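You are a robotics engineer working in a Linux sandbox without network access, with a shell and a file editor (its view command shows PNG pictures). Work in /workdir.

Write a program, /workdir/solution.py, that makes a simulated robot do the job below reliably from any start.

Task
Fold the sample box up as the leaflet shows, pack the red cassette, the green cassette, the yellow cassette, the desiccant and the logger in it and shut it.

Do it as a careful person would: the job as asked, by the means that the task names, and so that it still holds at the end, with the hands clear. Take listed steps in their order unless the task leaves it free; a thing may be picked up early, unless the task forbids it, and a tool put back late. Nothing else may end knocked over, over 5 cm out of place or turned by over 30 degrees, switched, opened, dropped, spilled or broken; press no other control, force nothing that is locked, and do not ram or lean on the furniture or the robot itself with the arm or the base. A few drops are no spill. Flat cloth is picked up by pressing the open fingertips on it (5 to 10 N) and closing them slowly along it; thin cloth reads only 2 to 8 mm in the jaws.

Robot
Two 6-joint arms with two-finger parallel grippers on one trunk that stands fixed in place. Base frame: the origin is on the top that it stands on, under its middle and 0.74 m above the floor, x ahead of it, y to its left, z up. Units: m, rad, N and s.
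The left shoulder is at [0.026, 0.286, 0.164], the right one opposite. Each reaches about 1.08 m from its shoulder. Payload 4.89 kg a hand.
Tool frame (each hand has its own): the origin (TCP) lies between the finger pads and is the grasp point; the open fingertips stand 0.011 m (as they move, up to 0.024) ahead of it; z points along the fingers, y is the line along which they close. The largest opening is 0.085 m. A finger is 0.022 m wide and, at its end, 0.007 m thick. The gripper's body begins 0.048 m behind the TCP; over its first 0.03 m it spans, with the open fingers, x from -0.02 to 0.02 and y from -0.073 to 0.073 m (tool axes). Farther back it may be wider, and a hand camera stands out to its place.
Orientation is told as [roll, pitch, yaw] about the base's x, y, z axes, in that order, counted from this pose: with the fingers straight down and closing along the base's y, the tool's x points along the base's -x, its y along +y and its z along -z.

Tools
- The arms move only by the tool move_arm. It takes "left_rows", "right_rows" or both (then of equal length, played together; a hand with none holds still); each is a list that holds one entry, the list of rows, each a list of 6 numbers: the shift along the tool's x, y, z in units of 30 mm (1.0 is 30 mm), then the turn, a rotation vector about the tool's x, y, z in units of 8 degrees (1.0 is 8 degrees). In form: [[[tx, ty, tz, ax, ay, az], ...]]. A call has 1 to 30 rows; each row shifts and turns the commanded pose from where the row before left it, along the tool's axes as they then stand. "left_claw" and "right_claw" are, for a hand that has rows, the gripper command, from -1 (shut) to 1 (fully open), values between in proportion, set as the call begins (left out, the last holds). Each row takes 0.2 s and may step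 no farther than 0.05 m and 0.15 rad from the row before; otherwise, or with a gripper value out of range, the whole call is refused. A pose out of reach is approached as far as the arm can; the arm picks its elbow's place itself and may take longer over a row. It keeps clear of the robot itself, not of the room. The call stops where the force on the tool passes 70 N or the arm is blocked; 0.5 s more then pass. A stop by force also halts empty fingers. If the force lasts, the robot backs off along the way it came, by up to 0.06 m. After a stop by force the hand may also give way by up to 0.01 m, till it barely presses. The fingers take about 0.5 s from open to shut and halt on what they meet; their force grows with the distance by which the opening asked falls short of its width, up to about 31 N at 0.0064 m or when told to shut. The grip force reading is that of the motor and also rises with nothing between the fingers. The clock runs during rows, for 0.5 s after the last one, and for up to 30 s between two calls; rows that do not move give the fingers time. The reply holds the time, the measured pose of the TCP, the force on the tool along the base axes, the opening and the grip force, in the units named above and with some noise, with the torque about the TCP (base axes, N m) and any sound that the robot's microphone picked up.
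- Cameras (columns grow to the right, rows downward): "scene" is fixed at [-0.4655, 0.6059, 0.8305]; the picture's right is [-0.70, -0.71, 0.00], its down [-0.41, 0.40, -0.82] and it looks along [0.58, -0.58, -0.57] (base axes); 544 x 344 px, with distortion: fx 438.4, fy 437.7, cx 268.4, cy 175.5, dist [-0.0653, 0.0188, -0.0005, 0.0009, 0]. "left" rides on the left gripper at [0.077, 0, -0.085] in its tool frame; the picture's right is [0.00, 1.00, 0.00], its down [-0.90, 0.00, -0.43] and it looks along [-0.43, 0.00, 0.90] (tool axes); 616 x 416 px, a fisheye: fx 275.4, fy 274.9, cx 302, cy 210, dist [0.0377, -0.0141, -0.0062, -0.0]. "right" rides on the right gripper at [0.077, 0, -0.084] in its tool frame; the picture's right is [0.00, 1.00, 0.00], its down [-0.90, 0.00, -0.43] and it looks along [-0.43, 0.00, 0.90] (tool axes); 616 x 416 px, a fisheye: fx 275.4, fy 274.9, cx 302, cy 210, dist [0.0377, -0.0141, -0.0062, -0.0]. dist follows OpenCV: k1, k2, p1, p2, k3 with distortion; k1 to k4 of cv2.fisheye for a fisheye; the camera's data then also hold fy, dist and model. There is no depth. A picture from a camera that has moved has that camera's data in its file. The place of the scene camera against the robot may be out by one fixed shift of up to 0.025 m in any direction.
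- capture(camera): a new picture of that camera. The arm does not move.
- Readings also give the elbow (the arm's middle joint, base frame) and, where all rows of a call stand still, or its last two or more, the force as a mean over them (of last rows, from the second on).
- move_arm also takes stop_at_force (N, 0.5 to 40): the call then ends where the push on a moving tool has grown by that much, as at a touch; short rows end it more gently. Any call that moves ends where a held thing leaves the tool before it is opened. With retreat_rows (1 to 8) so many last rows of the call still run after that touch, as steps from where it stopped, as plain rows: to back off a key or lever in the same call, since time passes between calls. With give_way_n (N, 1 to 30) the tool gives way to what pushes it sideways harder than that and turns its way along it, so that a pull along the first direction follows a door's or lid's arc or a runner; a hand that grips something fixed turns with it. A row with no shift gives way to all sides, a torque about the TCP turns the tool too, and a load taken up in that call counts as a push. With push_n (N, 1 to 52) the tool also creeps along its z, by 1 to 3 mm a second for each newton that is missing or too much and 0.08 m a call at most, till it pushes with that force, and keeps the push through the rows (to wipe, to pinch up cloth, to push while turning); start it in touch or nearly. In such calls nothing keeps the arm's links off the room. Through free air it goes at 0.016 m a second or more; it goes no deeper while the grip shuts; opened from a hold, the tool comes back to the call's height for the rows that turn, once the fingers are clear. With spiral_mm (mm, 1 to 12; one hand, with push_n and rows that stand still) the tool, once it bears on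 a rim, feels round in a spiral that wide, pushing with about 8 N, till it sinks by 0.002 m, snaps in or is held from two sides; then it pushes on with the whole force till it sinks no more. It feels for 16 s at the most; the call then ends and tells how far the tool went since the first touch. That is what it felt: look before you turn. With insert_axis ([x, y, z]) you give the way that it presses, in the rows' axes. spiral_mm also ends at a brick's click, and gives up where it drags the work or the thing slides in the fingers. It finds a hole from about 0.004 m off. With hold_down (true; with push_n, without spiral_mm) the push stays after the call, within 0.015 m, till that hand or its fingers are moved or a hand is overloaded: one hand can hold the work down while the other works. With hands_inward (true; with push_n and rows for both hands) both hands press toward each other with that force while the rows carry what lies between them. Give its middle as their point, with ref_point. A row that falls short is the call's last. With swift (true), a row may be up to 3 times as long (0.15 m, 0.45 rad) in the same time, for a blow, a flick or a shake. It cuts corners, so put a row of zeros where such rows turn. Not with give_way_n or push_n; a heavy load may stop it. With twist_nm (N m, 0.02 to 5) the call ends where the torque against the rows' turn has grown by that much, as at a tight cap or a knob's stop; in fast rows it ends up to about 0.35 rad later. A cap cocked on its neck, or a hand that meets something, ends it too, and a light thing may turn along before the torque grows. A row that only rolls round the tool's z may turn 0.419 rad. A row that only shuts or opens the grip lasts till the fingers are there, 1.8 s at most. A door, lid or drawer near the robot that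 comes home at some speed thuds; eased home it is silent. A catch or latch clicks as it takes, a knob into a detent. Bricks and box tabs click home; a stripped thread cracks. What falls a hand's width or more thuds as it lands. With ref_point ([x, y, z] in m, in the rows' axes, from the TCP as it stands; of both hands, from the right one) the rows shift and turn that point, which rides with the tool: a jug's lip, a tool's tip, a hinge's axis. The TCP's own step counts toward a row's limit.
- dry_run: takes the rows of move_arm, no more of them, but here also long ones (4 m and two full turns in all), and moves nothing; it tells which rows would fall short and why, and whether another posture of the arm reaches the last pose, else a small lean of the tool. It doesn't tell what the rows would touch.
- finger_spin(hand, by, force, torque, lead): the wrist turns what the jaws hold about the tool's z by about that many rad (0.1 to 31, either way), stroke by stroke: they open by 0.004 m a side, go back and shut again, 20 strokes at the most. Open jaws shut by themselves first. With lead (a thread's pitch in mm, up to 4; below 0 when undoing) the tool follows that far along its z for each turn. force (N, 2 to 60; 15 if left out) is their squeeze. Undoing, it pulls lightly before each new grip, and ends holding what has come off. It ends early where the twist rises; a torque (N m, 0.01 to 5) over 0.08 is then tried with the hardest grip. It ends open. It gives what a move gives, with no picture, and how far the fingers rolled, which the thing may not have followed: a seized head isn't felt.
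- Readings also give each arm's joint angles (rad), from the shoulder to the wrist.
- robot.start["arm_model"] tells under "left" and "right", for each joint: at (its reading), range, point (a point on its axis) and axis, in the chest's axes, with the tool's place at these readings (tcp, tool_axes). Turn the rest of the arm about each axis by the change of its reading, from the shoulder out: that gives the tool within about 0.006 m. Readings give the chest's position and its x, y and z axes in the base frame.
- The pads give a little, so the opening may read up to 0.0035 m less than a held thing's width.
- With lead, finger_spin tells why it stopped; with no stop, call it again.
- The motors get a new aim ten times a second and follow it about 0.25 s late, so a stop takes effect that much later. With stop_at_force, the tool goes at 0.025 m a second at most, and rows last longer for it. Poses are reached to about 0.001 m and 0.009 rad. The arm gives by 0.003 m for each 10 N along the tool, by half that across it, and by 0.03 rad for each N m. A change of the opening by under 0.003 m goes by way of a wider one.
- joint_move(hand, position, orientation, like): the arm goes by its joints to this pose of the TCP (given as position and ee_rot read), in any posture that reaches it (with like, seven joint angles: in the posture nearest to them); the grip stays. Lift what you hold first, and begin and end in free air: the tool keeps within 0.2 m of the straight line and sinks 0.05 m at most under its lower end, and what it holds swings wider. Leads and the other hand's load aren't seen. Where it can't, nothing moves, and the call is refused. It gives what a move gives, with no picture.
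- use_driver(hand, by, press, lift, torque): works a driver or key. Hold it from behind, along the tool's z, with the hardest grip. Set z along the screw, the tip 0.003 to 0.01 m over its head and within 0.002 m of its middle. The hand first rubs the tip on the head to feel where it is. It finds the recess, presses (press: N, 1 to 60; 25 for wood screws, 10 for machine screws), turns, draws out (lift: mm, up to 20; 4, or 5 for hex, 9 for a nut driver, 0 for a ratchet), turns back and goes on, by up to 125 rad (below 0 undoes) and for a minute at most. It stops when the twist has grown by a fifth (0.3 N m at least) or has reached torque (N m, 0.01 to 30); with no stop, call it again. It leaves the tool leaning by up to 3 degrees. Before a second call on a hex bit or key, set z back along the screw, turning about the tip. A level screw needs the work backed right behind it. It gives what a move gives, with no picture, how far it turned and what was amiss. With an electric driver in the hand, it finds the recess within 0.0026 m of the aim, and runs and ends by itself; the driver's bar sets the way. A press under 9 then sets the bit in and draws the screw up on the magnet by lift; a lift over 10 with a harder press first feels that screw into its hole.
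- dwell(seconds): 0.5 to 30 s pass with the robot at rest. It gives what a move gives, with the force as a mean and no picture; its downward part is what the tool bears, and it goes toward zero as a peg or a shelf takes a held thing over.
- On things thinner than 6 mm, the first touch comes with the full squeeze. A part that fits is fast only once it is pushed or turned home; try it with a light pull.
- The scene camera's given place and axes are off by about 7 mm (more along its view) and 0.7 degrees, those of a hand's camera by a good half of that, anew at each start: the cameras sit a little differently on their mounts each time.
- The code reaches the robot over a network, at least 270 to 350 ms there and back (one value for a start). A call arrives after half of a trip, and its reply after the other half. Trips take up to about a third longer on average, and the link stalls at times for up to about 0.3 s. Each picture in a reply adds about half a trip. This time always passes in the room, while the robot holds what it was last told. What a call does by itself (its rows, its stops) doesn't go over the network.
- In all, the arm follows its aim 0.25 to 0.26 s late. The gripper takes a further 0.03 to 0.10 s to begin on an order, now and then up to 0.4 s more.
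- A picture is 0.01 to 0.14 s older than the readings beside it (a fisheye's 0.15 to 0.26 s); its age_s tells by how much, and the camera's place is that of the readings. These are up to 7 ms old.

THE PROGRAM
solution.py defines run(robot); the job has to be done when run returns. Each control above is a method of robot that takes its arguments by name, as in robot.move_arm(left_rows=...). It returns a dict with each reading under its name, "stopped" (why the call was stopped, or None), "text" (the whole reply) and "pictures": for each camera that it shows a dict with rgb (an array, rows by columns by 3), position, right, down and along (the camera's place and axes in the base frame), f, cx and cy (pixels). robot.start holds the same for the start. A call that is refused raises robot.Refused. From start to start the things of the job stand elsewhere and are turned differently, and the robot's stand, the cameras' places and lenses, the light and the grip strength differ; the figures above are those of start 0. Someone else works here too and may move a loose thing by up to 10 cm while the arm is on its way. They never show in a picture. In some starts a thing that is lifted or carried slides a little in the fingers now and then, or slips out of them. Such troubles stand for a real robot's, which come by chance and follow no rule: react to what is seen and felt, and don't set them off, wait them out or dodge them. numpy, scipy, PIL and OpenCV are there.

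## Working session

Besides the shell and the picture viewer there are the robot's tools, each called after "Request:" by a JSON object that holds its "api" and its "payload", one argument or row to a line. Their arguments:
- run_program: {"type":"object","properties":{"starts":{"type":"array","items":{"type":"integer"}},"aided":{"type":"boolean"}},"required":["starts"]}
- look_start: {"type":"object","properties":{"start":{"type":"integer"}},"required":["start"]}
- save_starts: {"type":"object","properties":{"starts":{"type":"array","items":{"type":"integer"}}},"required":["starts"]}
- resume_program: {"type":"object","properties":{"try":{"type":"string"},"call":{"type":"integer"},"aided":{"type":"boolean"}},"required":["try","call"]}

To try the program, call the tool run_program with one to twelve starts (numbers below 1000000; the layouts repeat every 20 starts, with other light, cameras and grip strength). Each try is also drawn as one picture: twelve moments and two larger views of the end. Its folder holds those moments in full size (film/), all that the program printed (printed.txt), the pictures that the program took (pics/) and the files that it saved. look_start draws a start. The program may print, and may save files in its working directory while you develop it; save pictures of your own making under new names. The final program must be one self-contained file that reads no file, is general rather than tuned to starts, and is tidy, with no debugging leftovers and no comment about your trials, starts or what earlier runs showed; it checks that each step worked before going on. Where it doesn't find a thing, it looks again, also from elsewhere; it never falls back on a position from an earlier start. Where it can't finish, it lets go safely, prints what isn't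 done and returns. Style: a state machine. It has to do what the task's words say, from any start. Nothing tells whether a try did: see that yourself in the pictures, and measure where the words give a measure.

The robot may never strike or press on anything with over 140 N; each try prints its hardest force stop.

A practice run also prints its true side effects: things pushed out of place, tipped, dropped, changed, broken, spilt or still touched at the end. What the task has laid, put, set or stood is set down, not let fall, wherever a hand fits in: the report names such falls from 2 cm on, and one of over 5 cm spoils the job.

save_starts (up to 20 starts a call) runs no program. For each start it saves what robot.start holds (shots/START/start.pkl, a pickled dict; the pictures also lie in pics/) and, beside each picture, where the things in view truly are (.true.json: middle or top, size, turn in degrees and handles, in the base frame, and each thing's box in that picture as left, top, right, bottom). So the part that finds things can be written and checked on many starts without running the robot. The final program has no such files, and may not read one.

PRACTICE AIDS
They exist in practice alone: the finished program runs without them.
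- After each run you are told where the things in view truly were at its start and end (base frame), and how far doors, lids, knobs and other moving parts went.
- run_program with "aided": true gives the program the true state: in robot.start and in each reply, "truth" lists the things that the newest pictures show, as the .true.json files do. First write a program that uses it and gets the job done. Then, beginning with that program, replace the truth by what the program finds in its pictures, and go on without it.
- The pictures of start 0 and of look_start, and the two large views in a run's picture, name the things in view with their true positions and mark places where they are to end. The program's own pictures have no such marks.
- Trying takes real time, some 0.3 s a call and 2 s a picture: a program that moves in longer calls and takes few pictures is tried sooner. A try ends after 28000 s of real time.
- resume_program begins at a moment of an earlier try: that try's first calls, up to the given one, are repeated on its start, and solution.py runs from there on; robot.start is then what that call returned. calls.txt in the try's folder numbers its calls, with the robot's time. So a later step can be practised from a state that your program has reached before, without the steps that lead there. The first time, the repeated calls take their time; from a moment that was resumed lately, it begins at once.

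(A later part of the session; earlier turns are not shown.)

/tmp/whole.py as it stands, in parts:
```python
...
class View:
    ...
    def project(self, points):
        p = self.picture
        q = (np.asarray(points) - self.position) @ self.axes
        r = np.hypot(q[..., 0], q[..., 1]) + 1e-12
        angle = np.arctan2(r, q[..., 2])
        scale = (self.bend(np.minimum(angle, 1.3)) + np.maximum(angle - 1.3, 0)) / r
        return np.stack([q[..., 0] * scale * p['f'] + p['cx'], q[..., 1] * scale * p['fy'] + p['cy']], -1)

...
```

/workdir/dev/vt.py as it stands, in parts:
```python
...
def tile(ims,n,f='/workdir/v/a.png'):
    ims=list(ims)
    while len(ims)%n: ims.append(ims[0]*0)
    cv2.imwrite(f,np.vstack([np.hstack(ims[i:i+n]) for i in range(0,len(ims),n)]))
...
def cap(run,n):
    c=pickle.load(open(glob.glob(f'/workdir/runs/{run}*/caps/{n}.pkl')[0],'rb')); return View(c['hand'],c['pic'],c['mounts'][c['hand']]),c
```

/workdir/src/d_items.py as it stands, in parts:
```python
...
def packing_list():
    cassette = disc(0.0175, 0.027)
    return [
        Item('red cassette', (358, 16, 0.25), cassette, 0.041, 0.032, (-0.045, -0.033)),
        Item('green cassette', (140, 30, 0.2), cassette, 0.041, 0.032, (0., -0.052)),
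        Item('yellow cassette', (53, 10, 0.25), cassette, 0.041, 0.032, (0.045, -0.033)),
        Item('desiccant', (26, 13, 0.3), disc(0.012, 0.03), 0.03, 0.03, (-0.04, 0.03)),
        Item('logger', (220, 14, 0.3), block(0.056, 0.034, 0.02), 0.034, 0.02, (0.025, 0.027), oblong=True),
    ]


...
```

```bash
cd /workdir; cat src/b_model.py src/c_vision.py; cat dev/harness.py
```

```text
# ---------------------------------------------------------------- the box's model

CARD = 0.003
SIDE_X, END_Y, EAR_Y, WALL = 0.0815, 0.0865, 0.0835, 0.052
FRONT_LENGTH, LID_LENGTH = 0.1045, 0.163
WING_X, LID_Y, FLAP_Y = 0.077, -0.137, -0.3
SIDES = {'left': 1, 'right': -1}


def cut_pattern():
    """name: (parent, a point of the crease, the way out from the crease, outline), all on the flat blank."""
    def whole(half):
        return half + [(-x, y) for x, y in half[::-1]]

    panels = {
        'floor': (None, None, None, whole([(SIDE_X, -END_Y), (SIDE_X, END_Y)])),
        'front wall': ('floor', (0, END_Y), (0, 1), whole([(SIDE_X, END_Y), (SIDE_X, 0.137)])),
        'wall top': ('front wall', (0, 0.137), (0, 1), whole([(0.079, 0.137), (0.079, 0.143)])),
        'inner wall': ('wall top', (0, 0.143), (0, 1), whole([(0.079, 0.143), (0.0765, 0.191), (0.062, 0.191), (0.06, 0.194), (0.028, 0.194), (0.026, 0.191)])),
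        'back wall': ('floor', (0, -END_Y), (0, -1), whole([(SIDE_X, -END_Y), (SIDE_X, LID_Y)])),
        'lid': ('back wall', (0, LID_Y), (0, -1), whole([(WING_X, LID_Y), (WING_X, FLAP_Y)])),
        'flap': ('lid', (0, FLAP_Y), (0, -1), whole([(0.072, FLAP_Y), (0.062, -0.34)])),
    }
    side = [(SIDE_X, -EAR_Y), (0.1315, -EAR_Y), (0.1315, EAR_Y), (SIDE_X, EAR_Y)]
    ear = [(0.0845, EAR_Y), (0.129, EAR_Y), (0.129, 0.1235), (0.12, 0.1415), (0.0845, 0.1415)]
    wing = [(WING_X, -0.142), (0.089, -0.147), (0.101, -0.159), (0.11, -0.172), (0.117, -0.187), (0.117, -0.277), (WING_X, -0.294)]
    for name, s in SIDES.items():
        panels[f'{name} side'] = ('floor', (s * SIDE_X, 0), (s, 0), [(s * x, y) for x, y in side])
        panels[f'{name} wing'] = ('lid', (s * WING_X, 0), (s, 0), [(s * x, y) for x, y in wing])
        for end, e in (('front', 1), ('back', -1)):
            panels[f'{name} {end} ear'] = (f'{name} side', (0, e * EAR_Y), (0, e), [(s * x, e * y) for x, y in ear])
    return panels


def rim(outline, spacing=0.006):
    """Points round an outline, corners included, and the outline's direction at each (zero at corners)."""
    points, directions = [], []
    for a, b in zip(np.array(outline, float), np.roll(outline, -1, axis=0)):
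        length = np.linalg.norm(b - a)
        count = max(2, round(length / spacing))
        points += [a + (b - a) * k / count for k in range(count)]
        directions += [(b - a) / length * (k > 0) for k in range(count)]
    return np.pad(points, ((0, 0), (0, 1))), np.pad(directions, ((0, 0), (0, 1)))


PANELS = cut_pattern()
HINGES = [name for name in PANELS if name != 'floor']
TRAY = [name for name in HINGES if name not in ('back wall', 'lid', 'flap', 'left wing', 'right wing')]
RIMS = {name: rim(panel[3]) for name, panel in PANELS.items()}


def place_panels(box):
    """Turn and shift of each panel for a box: a dict of x, y, yaw, tilt and the hinges' angles."""
    tilted = turn([np.radians(box['tilt']), 0, 0])
    pivot = np.array([0, -END_Y, 0])
    R = yawed(box['yaw'])
    placed = {'floor': (R @ tilted, np.array([box['x'], box['y'], 0]) + R @ (pivot - tilted @ pivot))}
    for name in HINGES:
        parent, point, out, _ = PANELS[name]
        R, t = placed[parent]
        c, s = np.cos(np.radians(box[name])), np.sin(np.radians(box[name]))
        out = np.array([*out, 0.])
        fold = np.eye(3) + (c - 1) * (np.outer(out, out) + np.outer(UP, UP)) + s * (np.outer(UP, out) - np.outer(out, UP))
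        point = np.array([*point, CARD / 2])
        placed[name] = (R @ fold, t + R @ (point - fold @ point))
    return placed


def rim_points(box):
    """All rim points in the base frame, as [under face, upper face], and the rims' directions."""
    placed = place_panels(box)
    under, upper, along = [], [], []
    for name, (points, directions) in RIMS.items():
        R, t = placed[name]
        under.append(points @ R.T + t)
        upper.append(under[-1] + CARD * R[:, 2])
        along.append(directions @ R.T)
    return np.array([np.vstack(under), np.vstack(upper)]), np.vstack(along)


def flat_box(x=0., y=0., yaw=0.):
    return {'x': x, 'y': y, 'yaw': yaw, 'tilt': 0., **{name: 0. for name in HINGES}}


# ---------------------------------------------------------------- vision

POSE_SPREADS = {'x': 0.02, 'y': 0.02, 'yaw': 0.2}


class View:
    """A picture of a hand camera, white-balanced on the table, with the camera's pose corrected by its mount."""

    def __init__(self, hand, picture, mount):
        self.hand, self.picture = hand, picture
        self.set_mount(mount)
        rgb = picture['rgb'].astype(np.float32)
        soft = cv2.GaussianBlur(rgb, (0, 0), 0.8) + 4
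        red, blue = np.log(soft[..., 0] / soft[..., 1]), np.log(soft[..., 2] / soft[..., 1])
        grey = soft[..., 1] > 0.4 * np.percentile(soft[..., 1], 90)
        cast = np.zeros(2)
        for width in (0.2, 0.12, 0.06):
            near = grey & (np.hypot(red - cast[0], blue - cast[1]) < width)
            if near.sum() > 100:
                cast = np.array([np.median(red[near]), np.median(blue[near])])
        self.gain = np.exp([-cast[0], 0, -cast[1]]).astype(np.float32)
        red, blue = red - cast[0], blue - cast[1]
        warm = red - blue
        self.light = soft[..., 1] / np.median(soft[..., 1][near if near.any() else grey])
        self.warmth = rgb[..., 0] * self.gain[0] - rgb[..., 2] * self.gain[2]
        self.card = (warm > 0.27) & (warm < 1.25) & (red > 0.05) & (red < 0.55) & (blue < -0.1) & (self.light > 0.1)
        self.table = (np.abs(warm) < 0.2) & (np.abs(red) < 0.15) & (self.light > 0.33)

    @property
    def rgb(self):
        return self.picture['rgb'] * self.gain

    def set_mount(self, mount):
        """mount: shift (m) and turn (rad) of the camera, in its own axes."""
        axes = np.column_stack([self.picture[k] for k in ('right', 'down', 'along')])
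        self.position = np.asarray(self.picture['position']) + axes @ mount[:3]
        self.axes = axes @ turn(mount[3:])

    def bend(self, angle):
        k, a2 = self.picture['dist'], angle * angle
        return angle * (1 + a2 * (k[0] + a2 * (k[1] + a2 * (k[2] + a2 * k[3]))))

    def project(self, points):
        p = self.picture
        q = (np.asarray(points) - self.position) @ self.axes
        r = np.hypot(q[..., 0], q[..., 1]) + 1e-12
        angle = np.arctan2(r, q[..., 2])
        scale = (self.bend(np.minimum(angle, 1.3)) + np.maximum(angle - 1.3, 0)) / r
        return np.stack([q[..., 0] * scale * p['f'] + p['cx'], q[..., 1] * scale * p['fy'] + p['cy']], -1)

    def on_level(self, pixel, height):
        """The point at this height that a pixel shows."""
        p = self.picture
        u = np.array([(pixel[0] - p['cx']) / p['f'], (pixel[1] - p['cy']) / p['fy']])
        bent = angle = np.linalg.norm(u) + 1e-9
        for _ in range(5):
            angle += bent - self.bend(angle)
        ray = self.axes @ np.r_[u / bent * np.sin(angle), np.cos(angle)]
        return self.position + ray * (self.position[2] - height) / max(-ray[2], 0.05)

    @staticmethod
    def sample(image, pixels, smooth=False):
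        maps = np.asarray(pixels, np.float32)
        return cv2.remap(np.asarray(image, np.float32), maps[..., 0], maps[..., 1], cv2.INTER_LINEAR if smooth else cv2.INTER_NEAREST)

    def silhouette(self, pixels):
        """The mask that the projected rim points cover."""
        mask = np.zeros(self.card.shape, np.uint8)
        fixed = np.round(pixels * 16).astype(np.int32)
        first = 0
        for points, _ in RIMS.values():
            under, upper = fixed[:, first:first + len(points)]
            first += len(points)
            for face in (under, upper, (under + upper) // 2):
                cv2.fillPoly(mask, [face], 1, shift=4)
        return mask

    def mismatch(self, box):
        """How many pixels contradict the box: table where it would be, card where it would not."""
        mask = self.silhouette(self.project(rim_points(box)[0])) > 0
        return np.count_nonzero(mask & self.table) + np.count_nonzero(~mask & self.card)

    def edges(self, box, reach):
        """Match the box's silhouette with card-to-table edges within reach (px) along its normals.

        Returns the faces and indices of the matched rim points, their normals, the edges' places along
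        those normals, and how many silhouette points were neither hidden nor out of the picture.
        """
        points, along = rim_points(box)
        pixels = self.project(points)
        mask = self.silhouette(pixels)
        tangent = self.project(points[0] + 0.001 * along) - pixels[0]
        length = np.linalg.norm(tangent, axis=1)
        normal = tangent[:, ::-1] * [1, -1] / (length[:, None] + 1e-9)
        found = []
        for n in (normal, -normal):
            face = np.argmax((pixels * n).sum(-1), axis=0)
            start = pixels[face, np.arange(len(n))]
            cover = self.sample(mask, start[:, None] + n[:, None] * np.array([-3, -1.5, 2, 3.5, 5])[:, None])
            index = np.flatnonzero((cover[:, :2].min(1) > 0) & (cover[:, 2:].max(1) == 0) & (length > 0.1))
            found.append((face[index], index, n[index], start[index]))
        face, index, normal, start = (np.concatenate(part) for part in zip(*found))
        if len(index) == 0:
            return face, index, normal, np.zeros(0), 0
        steps = np.arange(-reach - 3, reach + 3.1, 0.5)
        line = start[:, None] + normal[:, None] * steps[:, None]
        card, table = self.sample(self.card, line) > 0, self.sample(self.table, line) > 0
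        warmth = self.sample(self.warmth, line, smooth=True)
        inner, outer = warmth[:, 1:-11], warmth[:, 11:-1]
        drop = np.where(card[:, 1:-11] & table[:, 11:-1] & table[:, 12:], warmth[:, 4:-8] - warmth[:, 8:-4], 0)
        peak = (drop > 6) & (drop >= ndimage.maximum_filter1d(drop, 9, axis=1))
        at = np.argmin(np.where(peak, np.abs(steps[6:-6]), 1e9), axis=1)
        row = np.arange(len(at))
        high, low = inner[row, at], outer[row, at]
        share = (warmth[row[:, None], at[:, None] + np.arange(2, 11)] - low[:, None]) / np.maximum(high - low, 1)[:, None]
        offset = steps[at + 2] - 0.25 + 0.5 * np.clip(share, 0, 1).sum(1)
        ok = peak[row, at]
        middle = len(steps) // 2
        plain = (card | table)[:, [middle - 6, middle + 6]].all(1)
        place = (start * normal).sum(1) + offset
        return face[ok], index[ok], normal[ok], place[ok], np.count_nonzero(plain | ok)


def fit_box(views, box, spreads, mounts=None, reaches=(14, 9, 6, 4, 3)):
    """Fit the entries of box that spreads names, each held to its first value by its spread.

    With mounts (a dict by hand) the cameras' mounts are fitted too, in place.
    Returns the box, the share of its visible silhouette that was matched and the entries' standard errors.
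    """
    names = list(spreads)
    hands = sorted({view.hand for view in views}) if mounts else []
    scale = np.array([spreads[name] for name in names] + ([0.004] * 3 + [0.007] * 3) * len(hands))
    first = np.array([box[name] for name in names] + [0.] * 6 * len(hands))
    x = (np.concatenate([first[:len(names)]] + [mounts[hand] for hand in hands]) - first) / scale

    def unpack(x):
        values = first + x * scale
        for k, hand in enumerate(hands):
            mounts[hand] = values[len(names) + 6 * k:][:6]
        for view in views if hands else []:
            view.set_mount(mounts[view.hand])
        return {**box, **dict(zip(names, values))}

    def misses(x):
        points = rim_points(unpack(x))[0]
        return np.concatenate([(view.project(points[face, index]) * normal).sum(1) - place
                               for view, (face, index, normal, place, _) in zip(views, matches)])

    for reach in reaches:
        current = unpack(x)
        matches = [view.edges(current, reach) for view in views]
        miss = misses(x)
        slope = np.column_stack([(misses(x + 1e-3 * e) - miss) / 1e-3 for e in np.eye(len(x))])
        step = np.zeros(len(x))
        for width in np.array([1, 0.5, 0.25, 0.25, 0.25]) * reach:
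            weight = 0.5 / (1 + ((miss + slope @ step) / width) ** 2) ** 2
            normal_matrix = slope.T @ (weight[:, None] * slope) + np.eye(len(x))
            step = -np.linalg.solve(normal_matrix, slope.T @ (weight * miss) + x)
        x = x + step
    matched = np.count_nonzero(np.abs(misses(x)) < 1.5)
    errors = dict(zip(names, np.sqrt(np.diag(np.linalg.inv(normal_matrix))) * scale))
    return unpack(x), matched / max(sum(match[4] for match in matches), 30), errors


def search_box(views, box, shift, swing, step=0.02):
    """The pose within shift (m) and swing (rad) of box at which its panels and surroundings best match."""
    inside = []
    for name, (R, t) in place_panels({**box, 'x': 0., 'y': 0., 'yaw': 0.}).items():
        points = RIMS[name][0][1::6]
        middle = RIMS[name][0].mean(0)
        inside.append((middle + (points - middle) * 0.75) @ R.T + t)
    inside = np.vstack(inside)
    ground = np.mgrid[-0.2:0.21:0.025, -0.4:0.27:0.025, 0:1:2].reshape(3, -1).T
    gap = np.min(np.linalg.norm(ground[:, None, :2] - inside[:, :2], axis=2) - 0.7 * inside[:, 2], axis=1)
    around = ground[(gap > 0.028) & (gap < 0.06) & ((np.abs(ground[:, 0]) > SIDE_X) | (np.abs(ground[:, 1] + 0.1) > 0.2))]
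    points = np.vstack([inside, around]).astype(np.float32)
    sign = np.r_[np.full(len(inside), 1 / len(inside)), np.full(len(around), -1 / len(around))]
    offsets = np.mgrid[-shift:shift + 1e-6:step, -shift:shift + 1e-6:step, 0:1:2].reshape(3, -1).T + [box['x'], box['y'], 0]
    evidence = [view.card.astype(np.float32) - view.table for view in views]
    tried = []
    for yaw in box['yaw'] + np.arange(-swing, swing + 1e-6, step * 8):
        placed = offsets[:, None] + points @ yawed(yaw).T
        score = sum(view.sample(shown, view.project(placed)) for view, shown in zip(views, evidence)) @ sign
        k = np.argmax(score)
        tried.append((score[k], {**box, 'x': offsets[k, 0], 'y': offsets[k, 1], 'yaw': wrap(yaw)}))
    tried.sort(key=lambda entry: -entry[0])
    fitted = [fit_box(views, guess, POSE_SPREADS, reaches=(20, 20, 14, 9, 6))[0] for _, guess in tried[:4]]
    return min(fitted, key=lambda guess: sum(view.mismatch(guess) for view in views))


"""dev wrapper: logs estimates against truth, saves views"""
import glob,pickle,sys,time,traceback,os
src=''.join(open(f).read() for f in sorted(glob.glob('/workdir/src/*.py')))
open('whole.py','w').write(src)
exec(compile(src,os.path.abspath('whole.py'),'exec'))
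TN={'left lid wing':'left wing','right lid wing':'right wing','lid flap':'flap'}
SH={'left side':'LS','right side':'RS','left front ear':'LFE','right front ear':'RFE','left back ear':'LBE','right back ear':'RBE','front wall':'FW','wall top':'WT','inner wall':'IW','back wall':'BW','lid':'LID','flap':'FL','left wing':'LW','right wing':'RW'}
class Spy:
    def __init__(s,r):
        s.r=r; s.start=r.start; s.Refused=r.Refused; s.n=0; s.T={}; s.fresh={}; s.note(r.start); s.caps=[]; s.job=None; s.state=''
    def note(s,r):
        s.fresh={TN.get(n:=t['name'].replace('sample box ',''),n):t for t in r.get('truth') or []} or s.fresh
        for n,t in s.fresh.items():
            o=s.T.get(n)
            if o and 'now' not in t and 'centre' in t and not n.endswith('inside') and s.n:
                d=np.linalg.norm(np.subtract(t['centre'],o['centre']))
                if d>(0.012 if n!='sample box' else 0.03) or abs(t.get('tilt',0)-o.get('tilt',0))>20: log(f'  #{s.n} MOVED',n,o['centre'],t['centre'],'tilt',t.get('tilt'),'yaw',o.get('yaw'),t.get('yaw'),f='moved.txt')
        s.T.update(s.fresh)
    def ang(s): return ' '.join(f"{SH[n]}={t['now']:.0f}" for n,t in sorted(s.fresh.items()) if 'now' in t and abs(t['now'])>=.8)
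    def __getattr__(s,name):
        def f(**k):
            t0=time.time(); r=getattr(s.r,name)(**k); s.n+=1; t1=time.time(); s.note(r); log(s.n,name,f'{t1-t0:.1f} {time.time()-t1:.1f}',r.get('t'),f='times.txt')
            if name=='capture':
                p={a:b for a,b in r['pictures'][k['camera']].items()}
                os.makedirs('caps',exist_ok=True); dump(f'caps/{s.n}.pkl',dict(mounts=s.job.arms.mounts,n=s.n,state=s.state,hand=k['camera'],pic=p,truth=r.get('truth'),T=dict(s.T),box=dict(s.job.box) if s.job.box else None,locked=s.job.locked))
            elif name=='dry_run':
                if 'short' in r['text']: log(f'  #{s.n} dry',r['text'][:160].replace('\n',' '),f='moves.txt')
            else:
                ex=' '.join(l for l in r['text'].split('\n') if not l.startswith(('t:','left_','right_','chest','left joints allow','right joints allow','head pan','stops so far')))
                ex=ex.replace('the force on the tool changed by as much as was asked','TOUCH').split('; the commanded')[0]
                st=[x.name for x in traceback.extract_stack() if x.filename.endswith('whole.py')]
                st=[x for x in st if x not in('run','move','go','travel','shift','step_by','grip')]
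                for h in HANDS:
                    if h+'_rows' in k or (name=='dwell' and h=='left'):
                        R=tool_axes(r[h+'_ee_rot']); p=np.array(r[h+'_position'])+R[:,2]*tip_ahead(r[h+'_opening']); F=np.array(r[h+'_force'])
                        b=s.T.get('sample box'); bs=''
                        if b: Q=yawed(-np.radians(b['yaw']+180)); p=Q@(p-[*b['centre'][:2],0]); F=Q@F; bs=f"B({b['centre'][0]*1000:.0f},{b['centre'][1]*1000:.0f},{b['yaw']%360-180:.0f}{',t%d'%b['tilt'] if b['tilt'] else ''})"
                        log(f'#{s.n}','.'.join(st[-2:]),h[0],*(f'{v*1000:.1f}' for v in p),'F',*F.round(0).astype(int),f"o{r[h+'_opening']*1000:.1f}",ex[:170],'|',bs,s.ang(),f='moves.txt')
                if ex and 'TOUCH' not in ex: log(f'  #{s.n}','.'.join(st[-2:]),ex[:200])
            return r
        return f
def dump(f,o):
    with open(f,'wb') as h: pickle.dump(o,h)
def log(*a,f='log.txt'):
    with open(f,'a') as o: print(*a,file=o)
def compare(spy,job,tag):
    b=job.box; t=spy.T.get('sample box')
    if not t: log(f'  #{spy.n}',tag,f"est({b['x']*1000:.0f},{b['y']*1000:.0f},{np.degrees(b['yaw']):.0f})",*[f'{SH[n]}={b[n]:.0f}' for n in HINGES if abs(b[n])>1 and not(job.locked and b[n]==90)]); return
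    e=[(b['x']-t['centre'][0])*1000,(b['y']-t['centre'][1])*1000,np.degrees(wrap(b['yaw']-np.radians(t['yaw']+180)))]
    off=[f"{SH[n]}={b[n]:.0f}/{spy.fresh[n]['now']:.0f}" for n in HINGES if n in spy.fresh and abs(b[n]-spy.fresh[n]['now'])>6]
    log(f'  #{spy.n}',tag,f"({t['centre'][0]*1000:.0f},{t['centre'][1]*1000:.0f},{t['yaw']%360-180:.0f}) err",*(f'{v:.1f}' for v in e),'BIG' if max(abs(e[0]),abs(e[1]))>2 or abs(e[2])>1.3 else '',*off)
STATES=[n for n,f in vars(Job).items() if callable(f) and f.__code__.co_argcount==1 and n not in('run','let_go','rest_right','still_to_fold','rolled','squared','check_folds','pinch_front','start_lid','raise_lid','tuck_flap')]
class Halt(BaseException): pass
def dev(robot,resume=None,stop=None,hack=None):
    spy=Spy(robot); job=spy.job=Job(spy)
    def wrapf(n,before=None,after=None):
        f=getattr(job,n)
        def g(*a,**k):
            if before: before(n,a)
            try: r=f(*a,**k)
            except Trouble as t:
                if n in STATES: log('!! TROUBLE',n,f'#{spy.n}',t)
                raise
            if after: after(n,a,r)
            return r
        setattr(job,n,g)
    def enter(n,a):
        if n==stop: raise Halt
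        spy.state=n; log(f'== {n} #{spy.n} t={job.arms.reply["t"]:.0f}',spy.ang()); log('==',n,f='moves.txt')
        d={k:v for k,v in vars(job).items() if k!='arms' and not callable(v)}
        d=dict(d,items=[vars(i) for i in job.items],clutter=job.clutter and vars(job.clutter))
        pickle.dump((n,spy.n,d,{k:v for k,v in vars(job.arms).items() if k not in('robot','reply') and not callable(v)}),open(f'st_{spy.n}.pkl','wb'))
    for n in STATES: wrapf(n,enter)
    for n in ('read_box','glance','raise_lid'): wrapf(n,None,lambda n,a,r:compare(spy,job,n+(' FAIL' if r is False else '')))
    def ilog(n,a,r):
        it=a[0]; t=spy.T.get(it.name)
        log(f'  #{spy.n}',n,it.name,it.place.round(3),r or '',('err',((it.place-t['centre'][:2])*1000).round(1).tolist(),'z',t['centre'][2],'tilt',t['tilt']) if t else '')
    for n in ('pick','carry','set_down','seek'): wrapf(n,None,ilog)
    om=job.arms.mend_aim
    def mend(h):
        a=job.arms; e=(a.pose(h)[0]-a.aim[h][0])*1000; an=Rotation.from_matrix(a.pose(h)[1].T@a.aim[h][1]).magnitude(); o=a.aim[h]; om(h)
        log(spy.n,h[0],*e.round(1),f'{an:.3f}',f'F{np.linalg.norm(a.force(h)):.1f}','MENDED' if a.aim[h] is not o else '',f='aim.txt')
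    job.arms.mend_aim=mend
    if hack: hack(job)
    if resume:
        n,k,d,ar=pickle.load(open(resume,'rb')); spy.n=k
        for i,v in zip(job.items,d.pop('items')): vars(i).update(v)
        c=d.pop('clutter'); job.clutter=Clutter.__new__(Clutter); vars(job.clutter).update(c); vars(job).update(d); vars(job.arms).update(ar)
        job.survey=lambda:n
    try: job.run()
    except Halt: pass
    except Exception: log(traceback.format_exc()[-900:]); raise
    finally:
        log('END',f'#{spy.n}',spy.ang(),'cpu',round(time.process_time()))
```

```bash
cd /workdir; cat > /tmp/t1.py <<'E'
exec(open('/workdir/dev/vt.py').read())
ims=[]
for n in (473,490,494,496,504,498):
    try:
        v,c=cap('071_start25',n)
    except Exception as e: print(n,e); continue
    im=np.ascontiguousarray(v.picture['rgb'][...,::-1]).copy()
    t=c['T']['desiccant']; p=v.project(np.array([*t['centre'][:2],0.03]))
    cv2.circle(im,tuple(np.round(p).astype(int)),30,(0,0,255),1)
    cv2.putText(im,str(n),(5,20),0,0.7,(0,0,255),2)
    ims.append(im); print(n,t, v.light[int(p[1]),int(p[0])] if 0<p[0]<616 and 0<p[1]<416 else None)
tile(ims,2)
E
python /tmp/t1.py; grep -n "desiccant\|TROUBLE" runs/071_start25/log.txt | head -30; cat runs/071_start25/moved.txt | tail -8; cat shots/0/pics/*left*.true.json | head -c 3000
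```

```text
473 {'name': 'desiccant', 'centre': [0.325, 0.304, 0.015], 'size': [0.03, 0.03, 0.03], 'yaw': 77.0, 'tilt': 0, 'foot_top_z': [0.0, 0.03]} 0.5356316
490 {'name': 'desiccant', 'centre': [0.291, 0.304, 0.015], 'size': [0.03, 0.03, 0.03], 'yaw': -73.0, 'tilt': 180, 'foot_top_z': [0.0, 0.03]} 1.4428575
494 {'name': 'desiccant', 'centre': [0.291, 0.304, 0.015], 'size': [0.03, 0.03, 0.03], 'yaw': -73.0, 'tilt': 180, 'foot_top_z': [0.0, 0.03]} 1.3970559
496 {'name': 'desiccant', 'centre': [0.291, 0.304, 0.015], 'size': [0.03, 0.03, 0.03], 'yaw': -73.0, 'tilt': 180, 'foot_top_z': [0.0, 0.03]} 1.3139479
504 {'name': 'desiccant', 'centre': [0.291, 0.304, 0.015], 'size': [0.03, 0.03, 0.03], 'yaw': -73.0, 'tilt': 180, 'foot_top_z': [0.0, 0.03]} 1.5591547
498 {'name': 'desiccant', 'centre': [0.291, 0.304, 0.015], 'size': [0.03, 0.03, 0.03], 'yaw': -73.0, 'tilt': 180, 'foot_top_z': [0.0, 0.03]} None
74:  #476 pick desiccant [0.326 0.304] (0, 0.03) ('err', [0.9, 0.3], 'z', 0.015, 'tilt', 0)
76:!! TROUBLE pack #478 stopped in row 12 (left hand): the held thing left the tool; the commanded pose is now the measured one
79:!! TROUBLE pack #504 the desiccant is not to be seen
82:!! TROUBLE pack #530 the desiccant is not to be seen
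85:!! TROUBLE pack #556 the desiccant is not to be seen
88:!! TROUBLE pack #582 the desiccant is not to be seen
  #431 MOVED green cassette [0.174, 0.048, 0.086] [0.173, 0.048, 0.019] tilt 0 yaw 13.0 13.0
  #439 MOVED yellow cassette [0.44, 0.408, 0.016] [0.405, 0.462, 0.016] tilt 0 yaw 109.0 110.0
  #463 MOVED yellow cassette [0.404, 0.462, 0.016] [0.403, 0.462, 0.129] tilt 0 yaw 110.0 110.0
  #464 MOVED yellow cassette [0.403, 0.462, 0.129] [0.22, 0.068, 0.129] tilt 0 yaw 110.0 6.0
  #466 MOVED yellow cassette [0.22, 0.068, 0.129] [0.218, 0.07, 0.085] tilt 0 yaw 6.0 6.0
  #467 MOVED yellow cassette [0.218, 0.07, 0.085] [0.218, 0.069, 0.019] tilt 0 yaw 6.0 6.0
  #477 MOVED desiccant [0.325, 0.304, 0.015] [0.326, 0.307, 0.127] tilt 0 yaw 76.0 76.0
  #478 MOVED desiccant [0.326, 0.307, 0.127] [0.291, 0.304, 0.015] tilt 180 yaw 76.0 -73.0
{"time_s": 0.0, "things": [{"name": "sample box", "centre": [0.178, -0.197, 0.002], "size": [0.163, 0.173, 0.003], "yaw": 173.0, "tilt": 0, "foot_top_z": [0.0, 0.003], "box": [23, -76, 140, 30]}, {"name": "red cassette", "centre": [0.149, 0.048, 0.016], "size": [0.041, 0.041, 0.032], "yaw": -90.0, "tilt": 0, "foot_top_z": [0.0, 0.032]}, {"name": "sample box inside", "top": [0.178, -0.199, 0.003], "size": [0.136, 0.136], "yaw": 173.0}, {"name": "green cassette", "centre": [0.262, 0.117, 0.016], "size": [0.041, 0.041, 0.032], "yaw": -131.0, "tilt": 0, "foot_top_z": [0.0, 0.032], "box": [242, -80, 285, -43]}, {"name": "yellow cassette", "centre": [0.533, 0.096, 0.016], "size": [0.041, 0.041, 0.032], "yaw": 31.0, "tilt": 0, "foot_top_z": [0.0, 0.032], "box": [232, 130, 268, 168]}, {"name": "desiccant", "centre": [0.209, 0.038, 0.015], "size": [0.03, 0.03, 0.03], "yaw": 30.0, "tilt": 0, "foot_top_z": [0.0, 0.03], "box": [178, -99, 227, -65]},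 {"name": "logger", "centre": [0.324, 0.231, 0.01], "size": [0.056, 0.034, 0.02], "yaw": -144.0, "tilt": 0, "foot_top_z": [0.0, 0.02], "box": [336, -45, 392, 11]}, {"name": "salt pot", "centre": [0.409, 0.115, 0.03], "size": [0.058, 0.057, 0.06], "yaw": -79.0, "tilt": 0, "foot_top_z": [0.0, 0.06], "box": [225, 12, 288, 73]}, {"name": "weighing dish", "centre": [0.529, 0.275, 0.012], "size": [0.062, 0.06, 0.023], "yaw": -95.0, "tilt": 0, "foot_top_z": [0.0, 0.023], "box": [370, 123, 420, 174]}, {"name": "spare beaker", "centre": [0.468, -0.005, 0.048], "size": [0.075, 0.071, 0.095], "yaw": -93.0, "tilt": 0, "foot_top_z": [0.0, 0.095], "box": [102, 64, 201, 148]}, {"name": "leaflet", "centre": [0.459, -0.342, 0.133], "size": [0.42, 0.193, 0.265], "yaw": -88.0, "tilt": 0, "foot_top_z": [0.0, 0.265], "box": [-14, 25, 135, 188]}, {"name": "sample box left side", "centre": [0.284, -0.209, 0.002], "moves": "turns", "axis": [-0.11, -0.99, 0.0], "pivot": [0.259, -0.207, 0.002], "now": 0.0, "shut_open": [90.0, 0.0], "box": [17, -32, 119, 57]}, {"name": "sample box left front ear", "centre": [0.297, -0.098, 0.002], "handles": [[0.29, -0.074, 0.002]], "moves": "turns", "axis": [0.99, -0.11, 0.0], "pivot": [0.294, -0.127, 0.002], "now": -0.0, "shut_open": [90.0, 0.0], "box": [86, -29, 143, 22]}, {"name": "sample box left back ear", "centre": [0.271, -0.32, 0.002], "handles": [[0.259, -0.34, 0.002]], "moves": "turns", "axis": [-0.99, 0.11, 0.0], "pivot": [0.275, -0.292, 0.002], "now": 0.0, "shut_open": [90.0, 0.0], "box": [16, 5, 47, 48]}]}
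```

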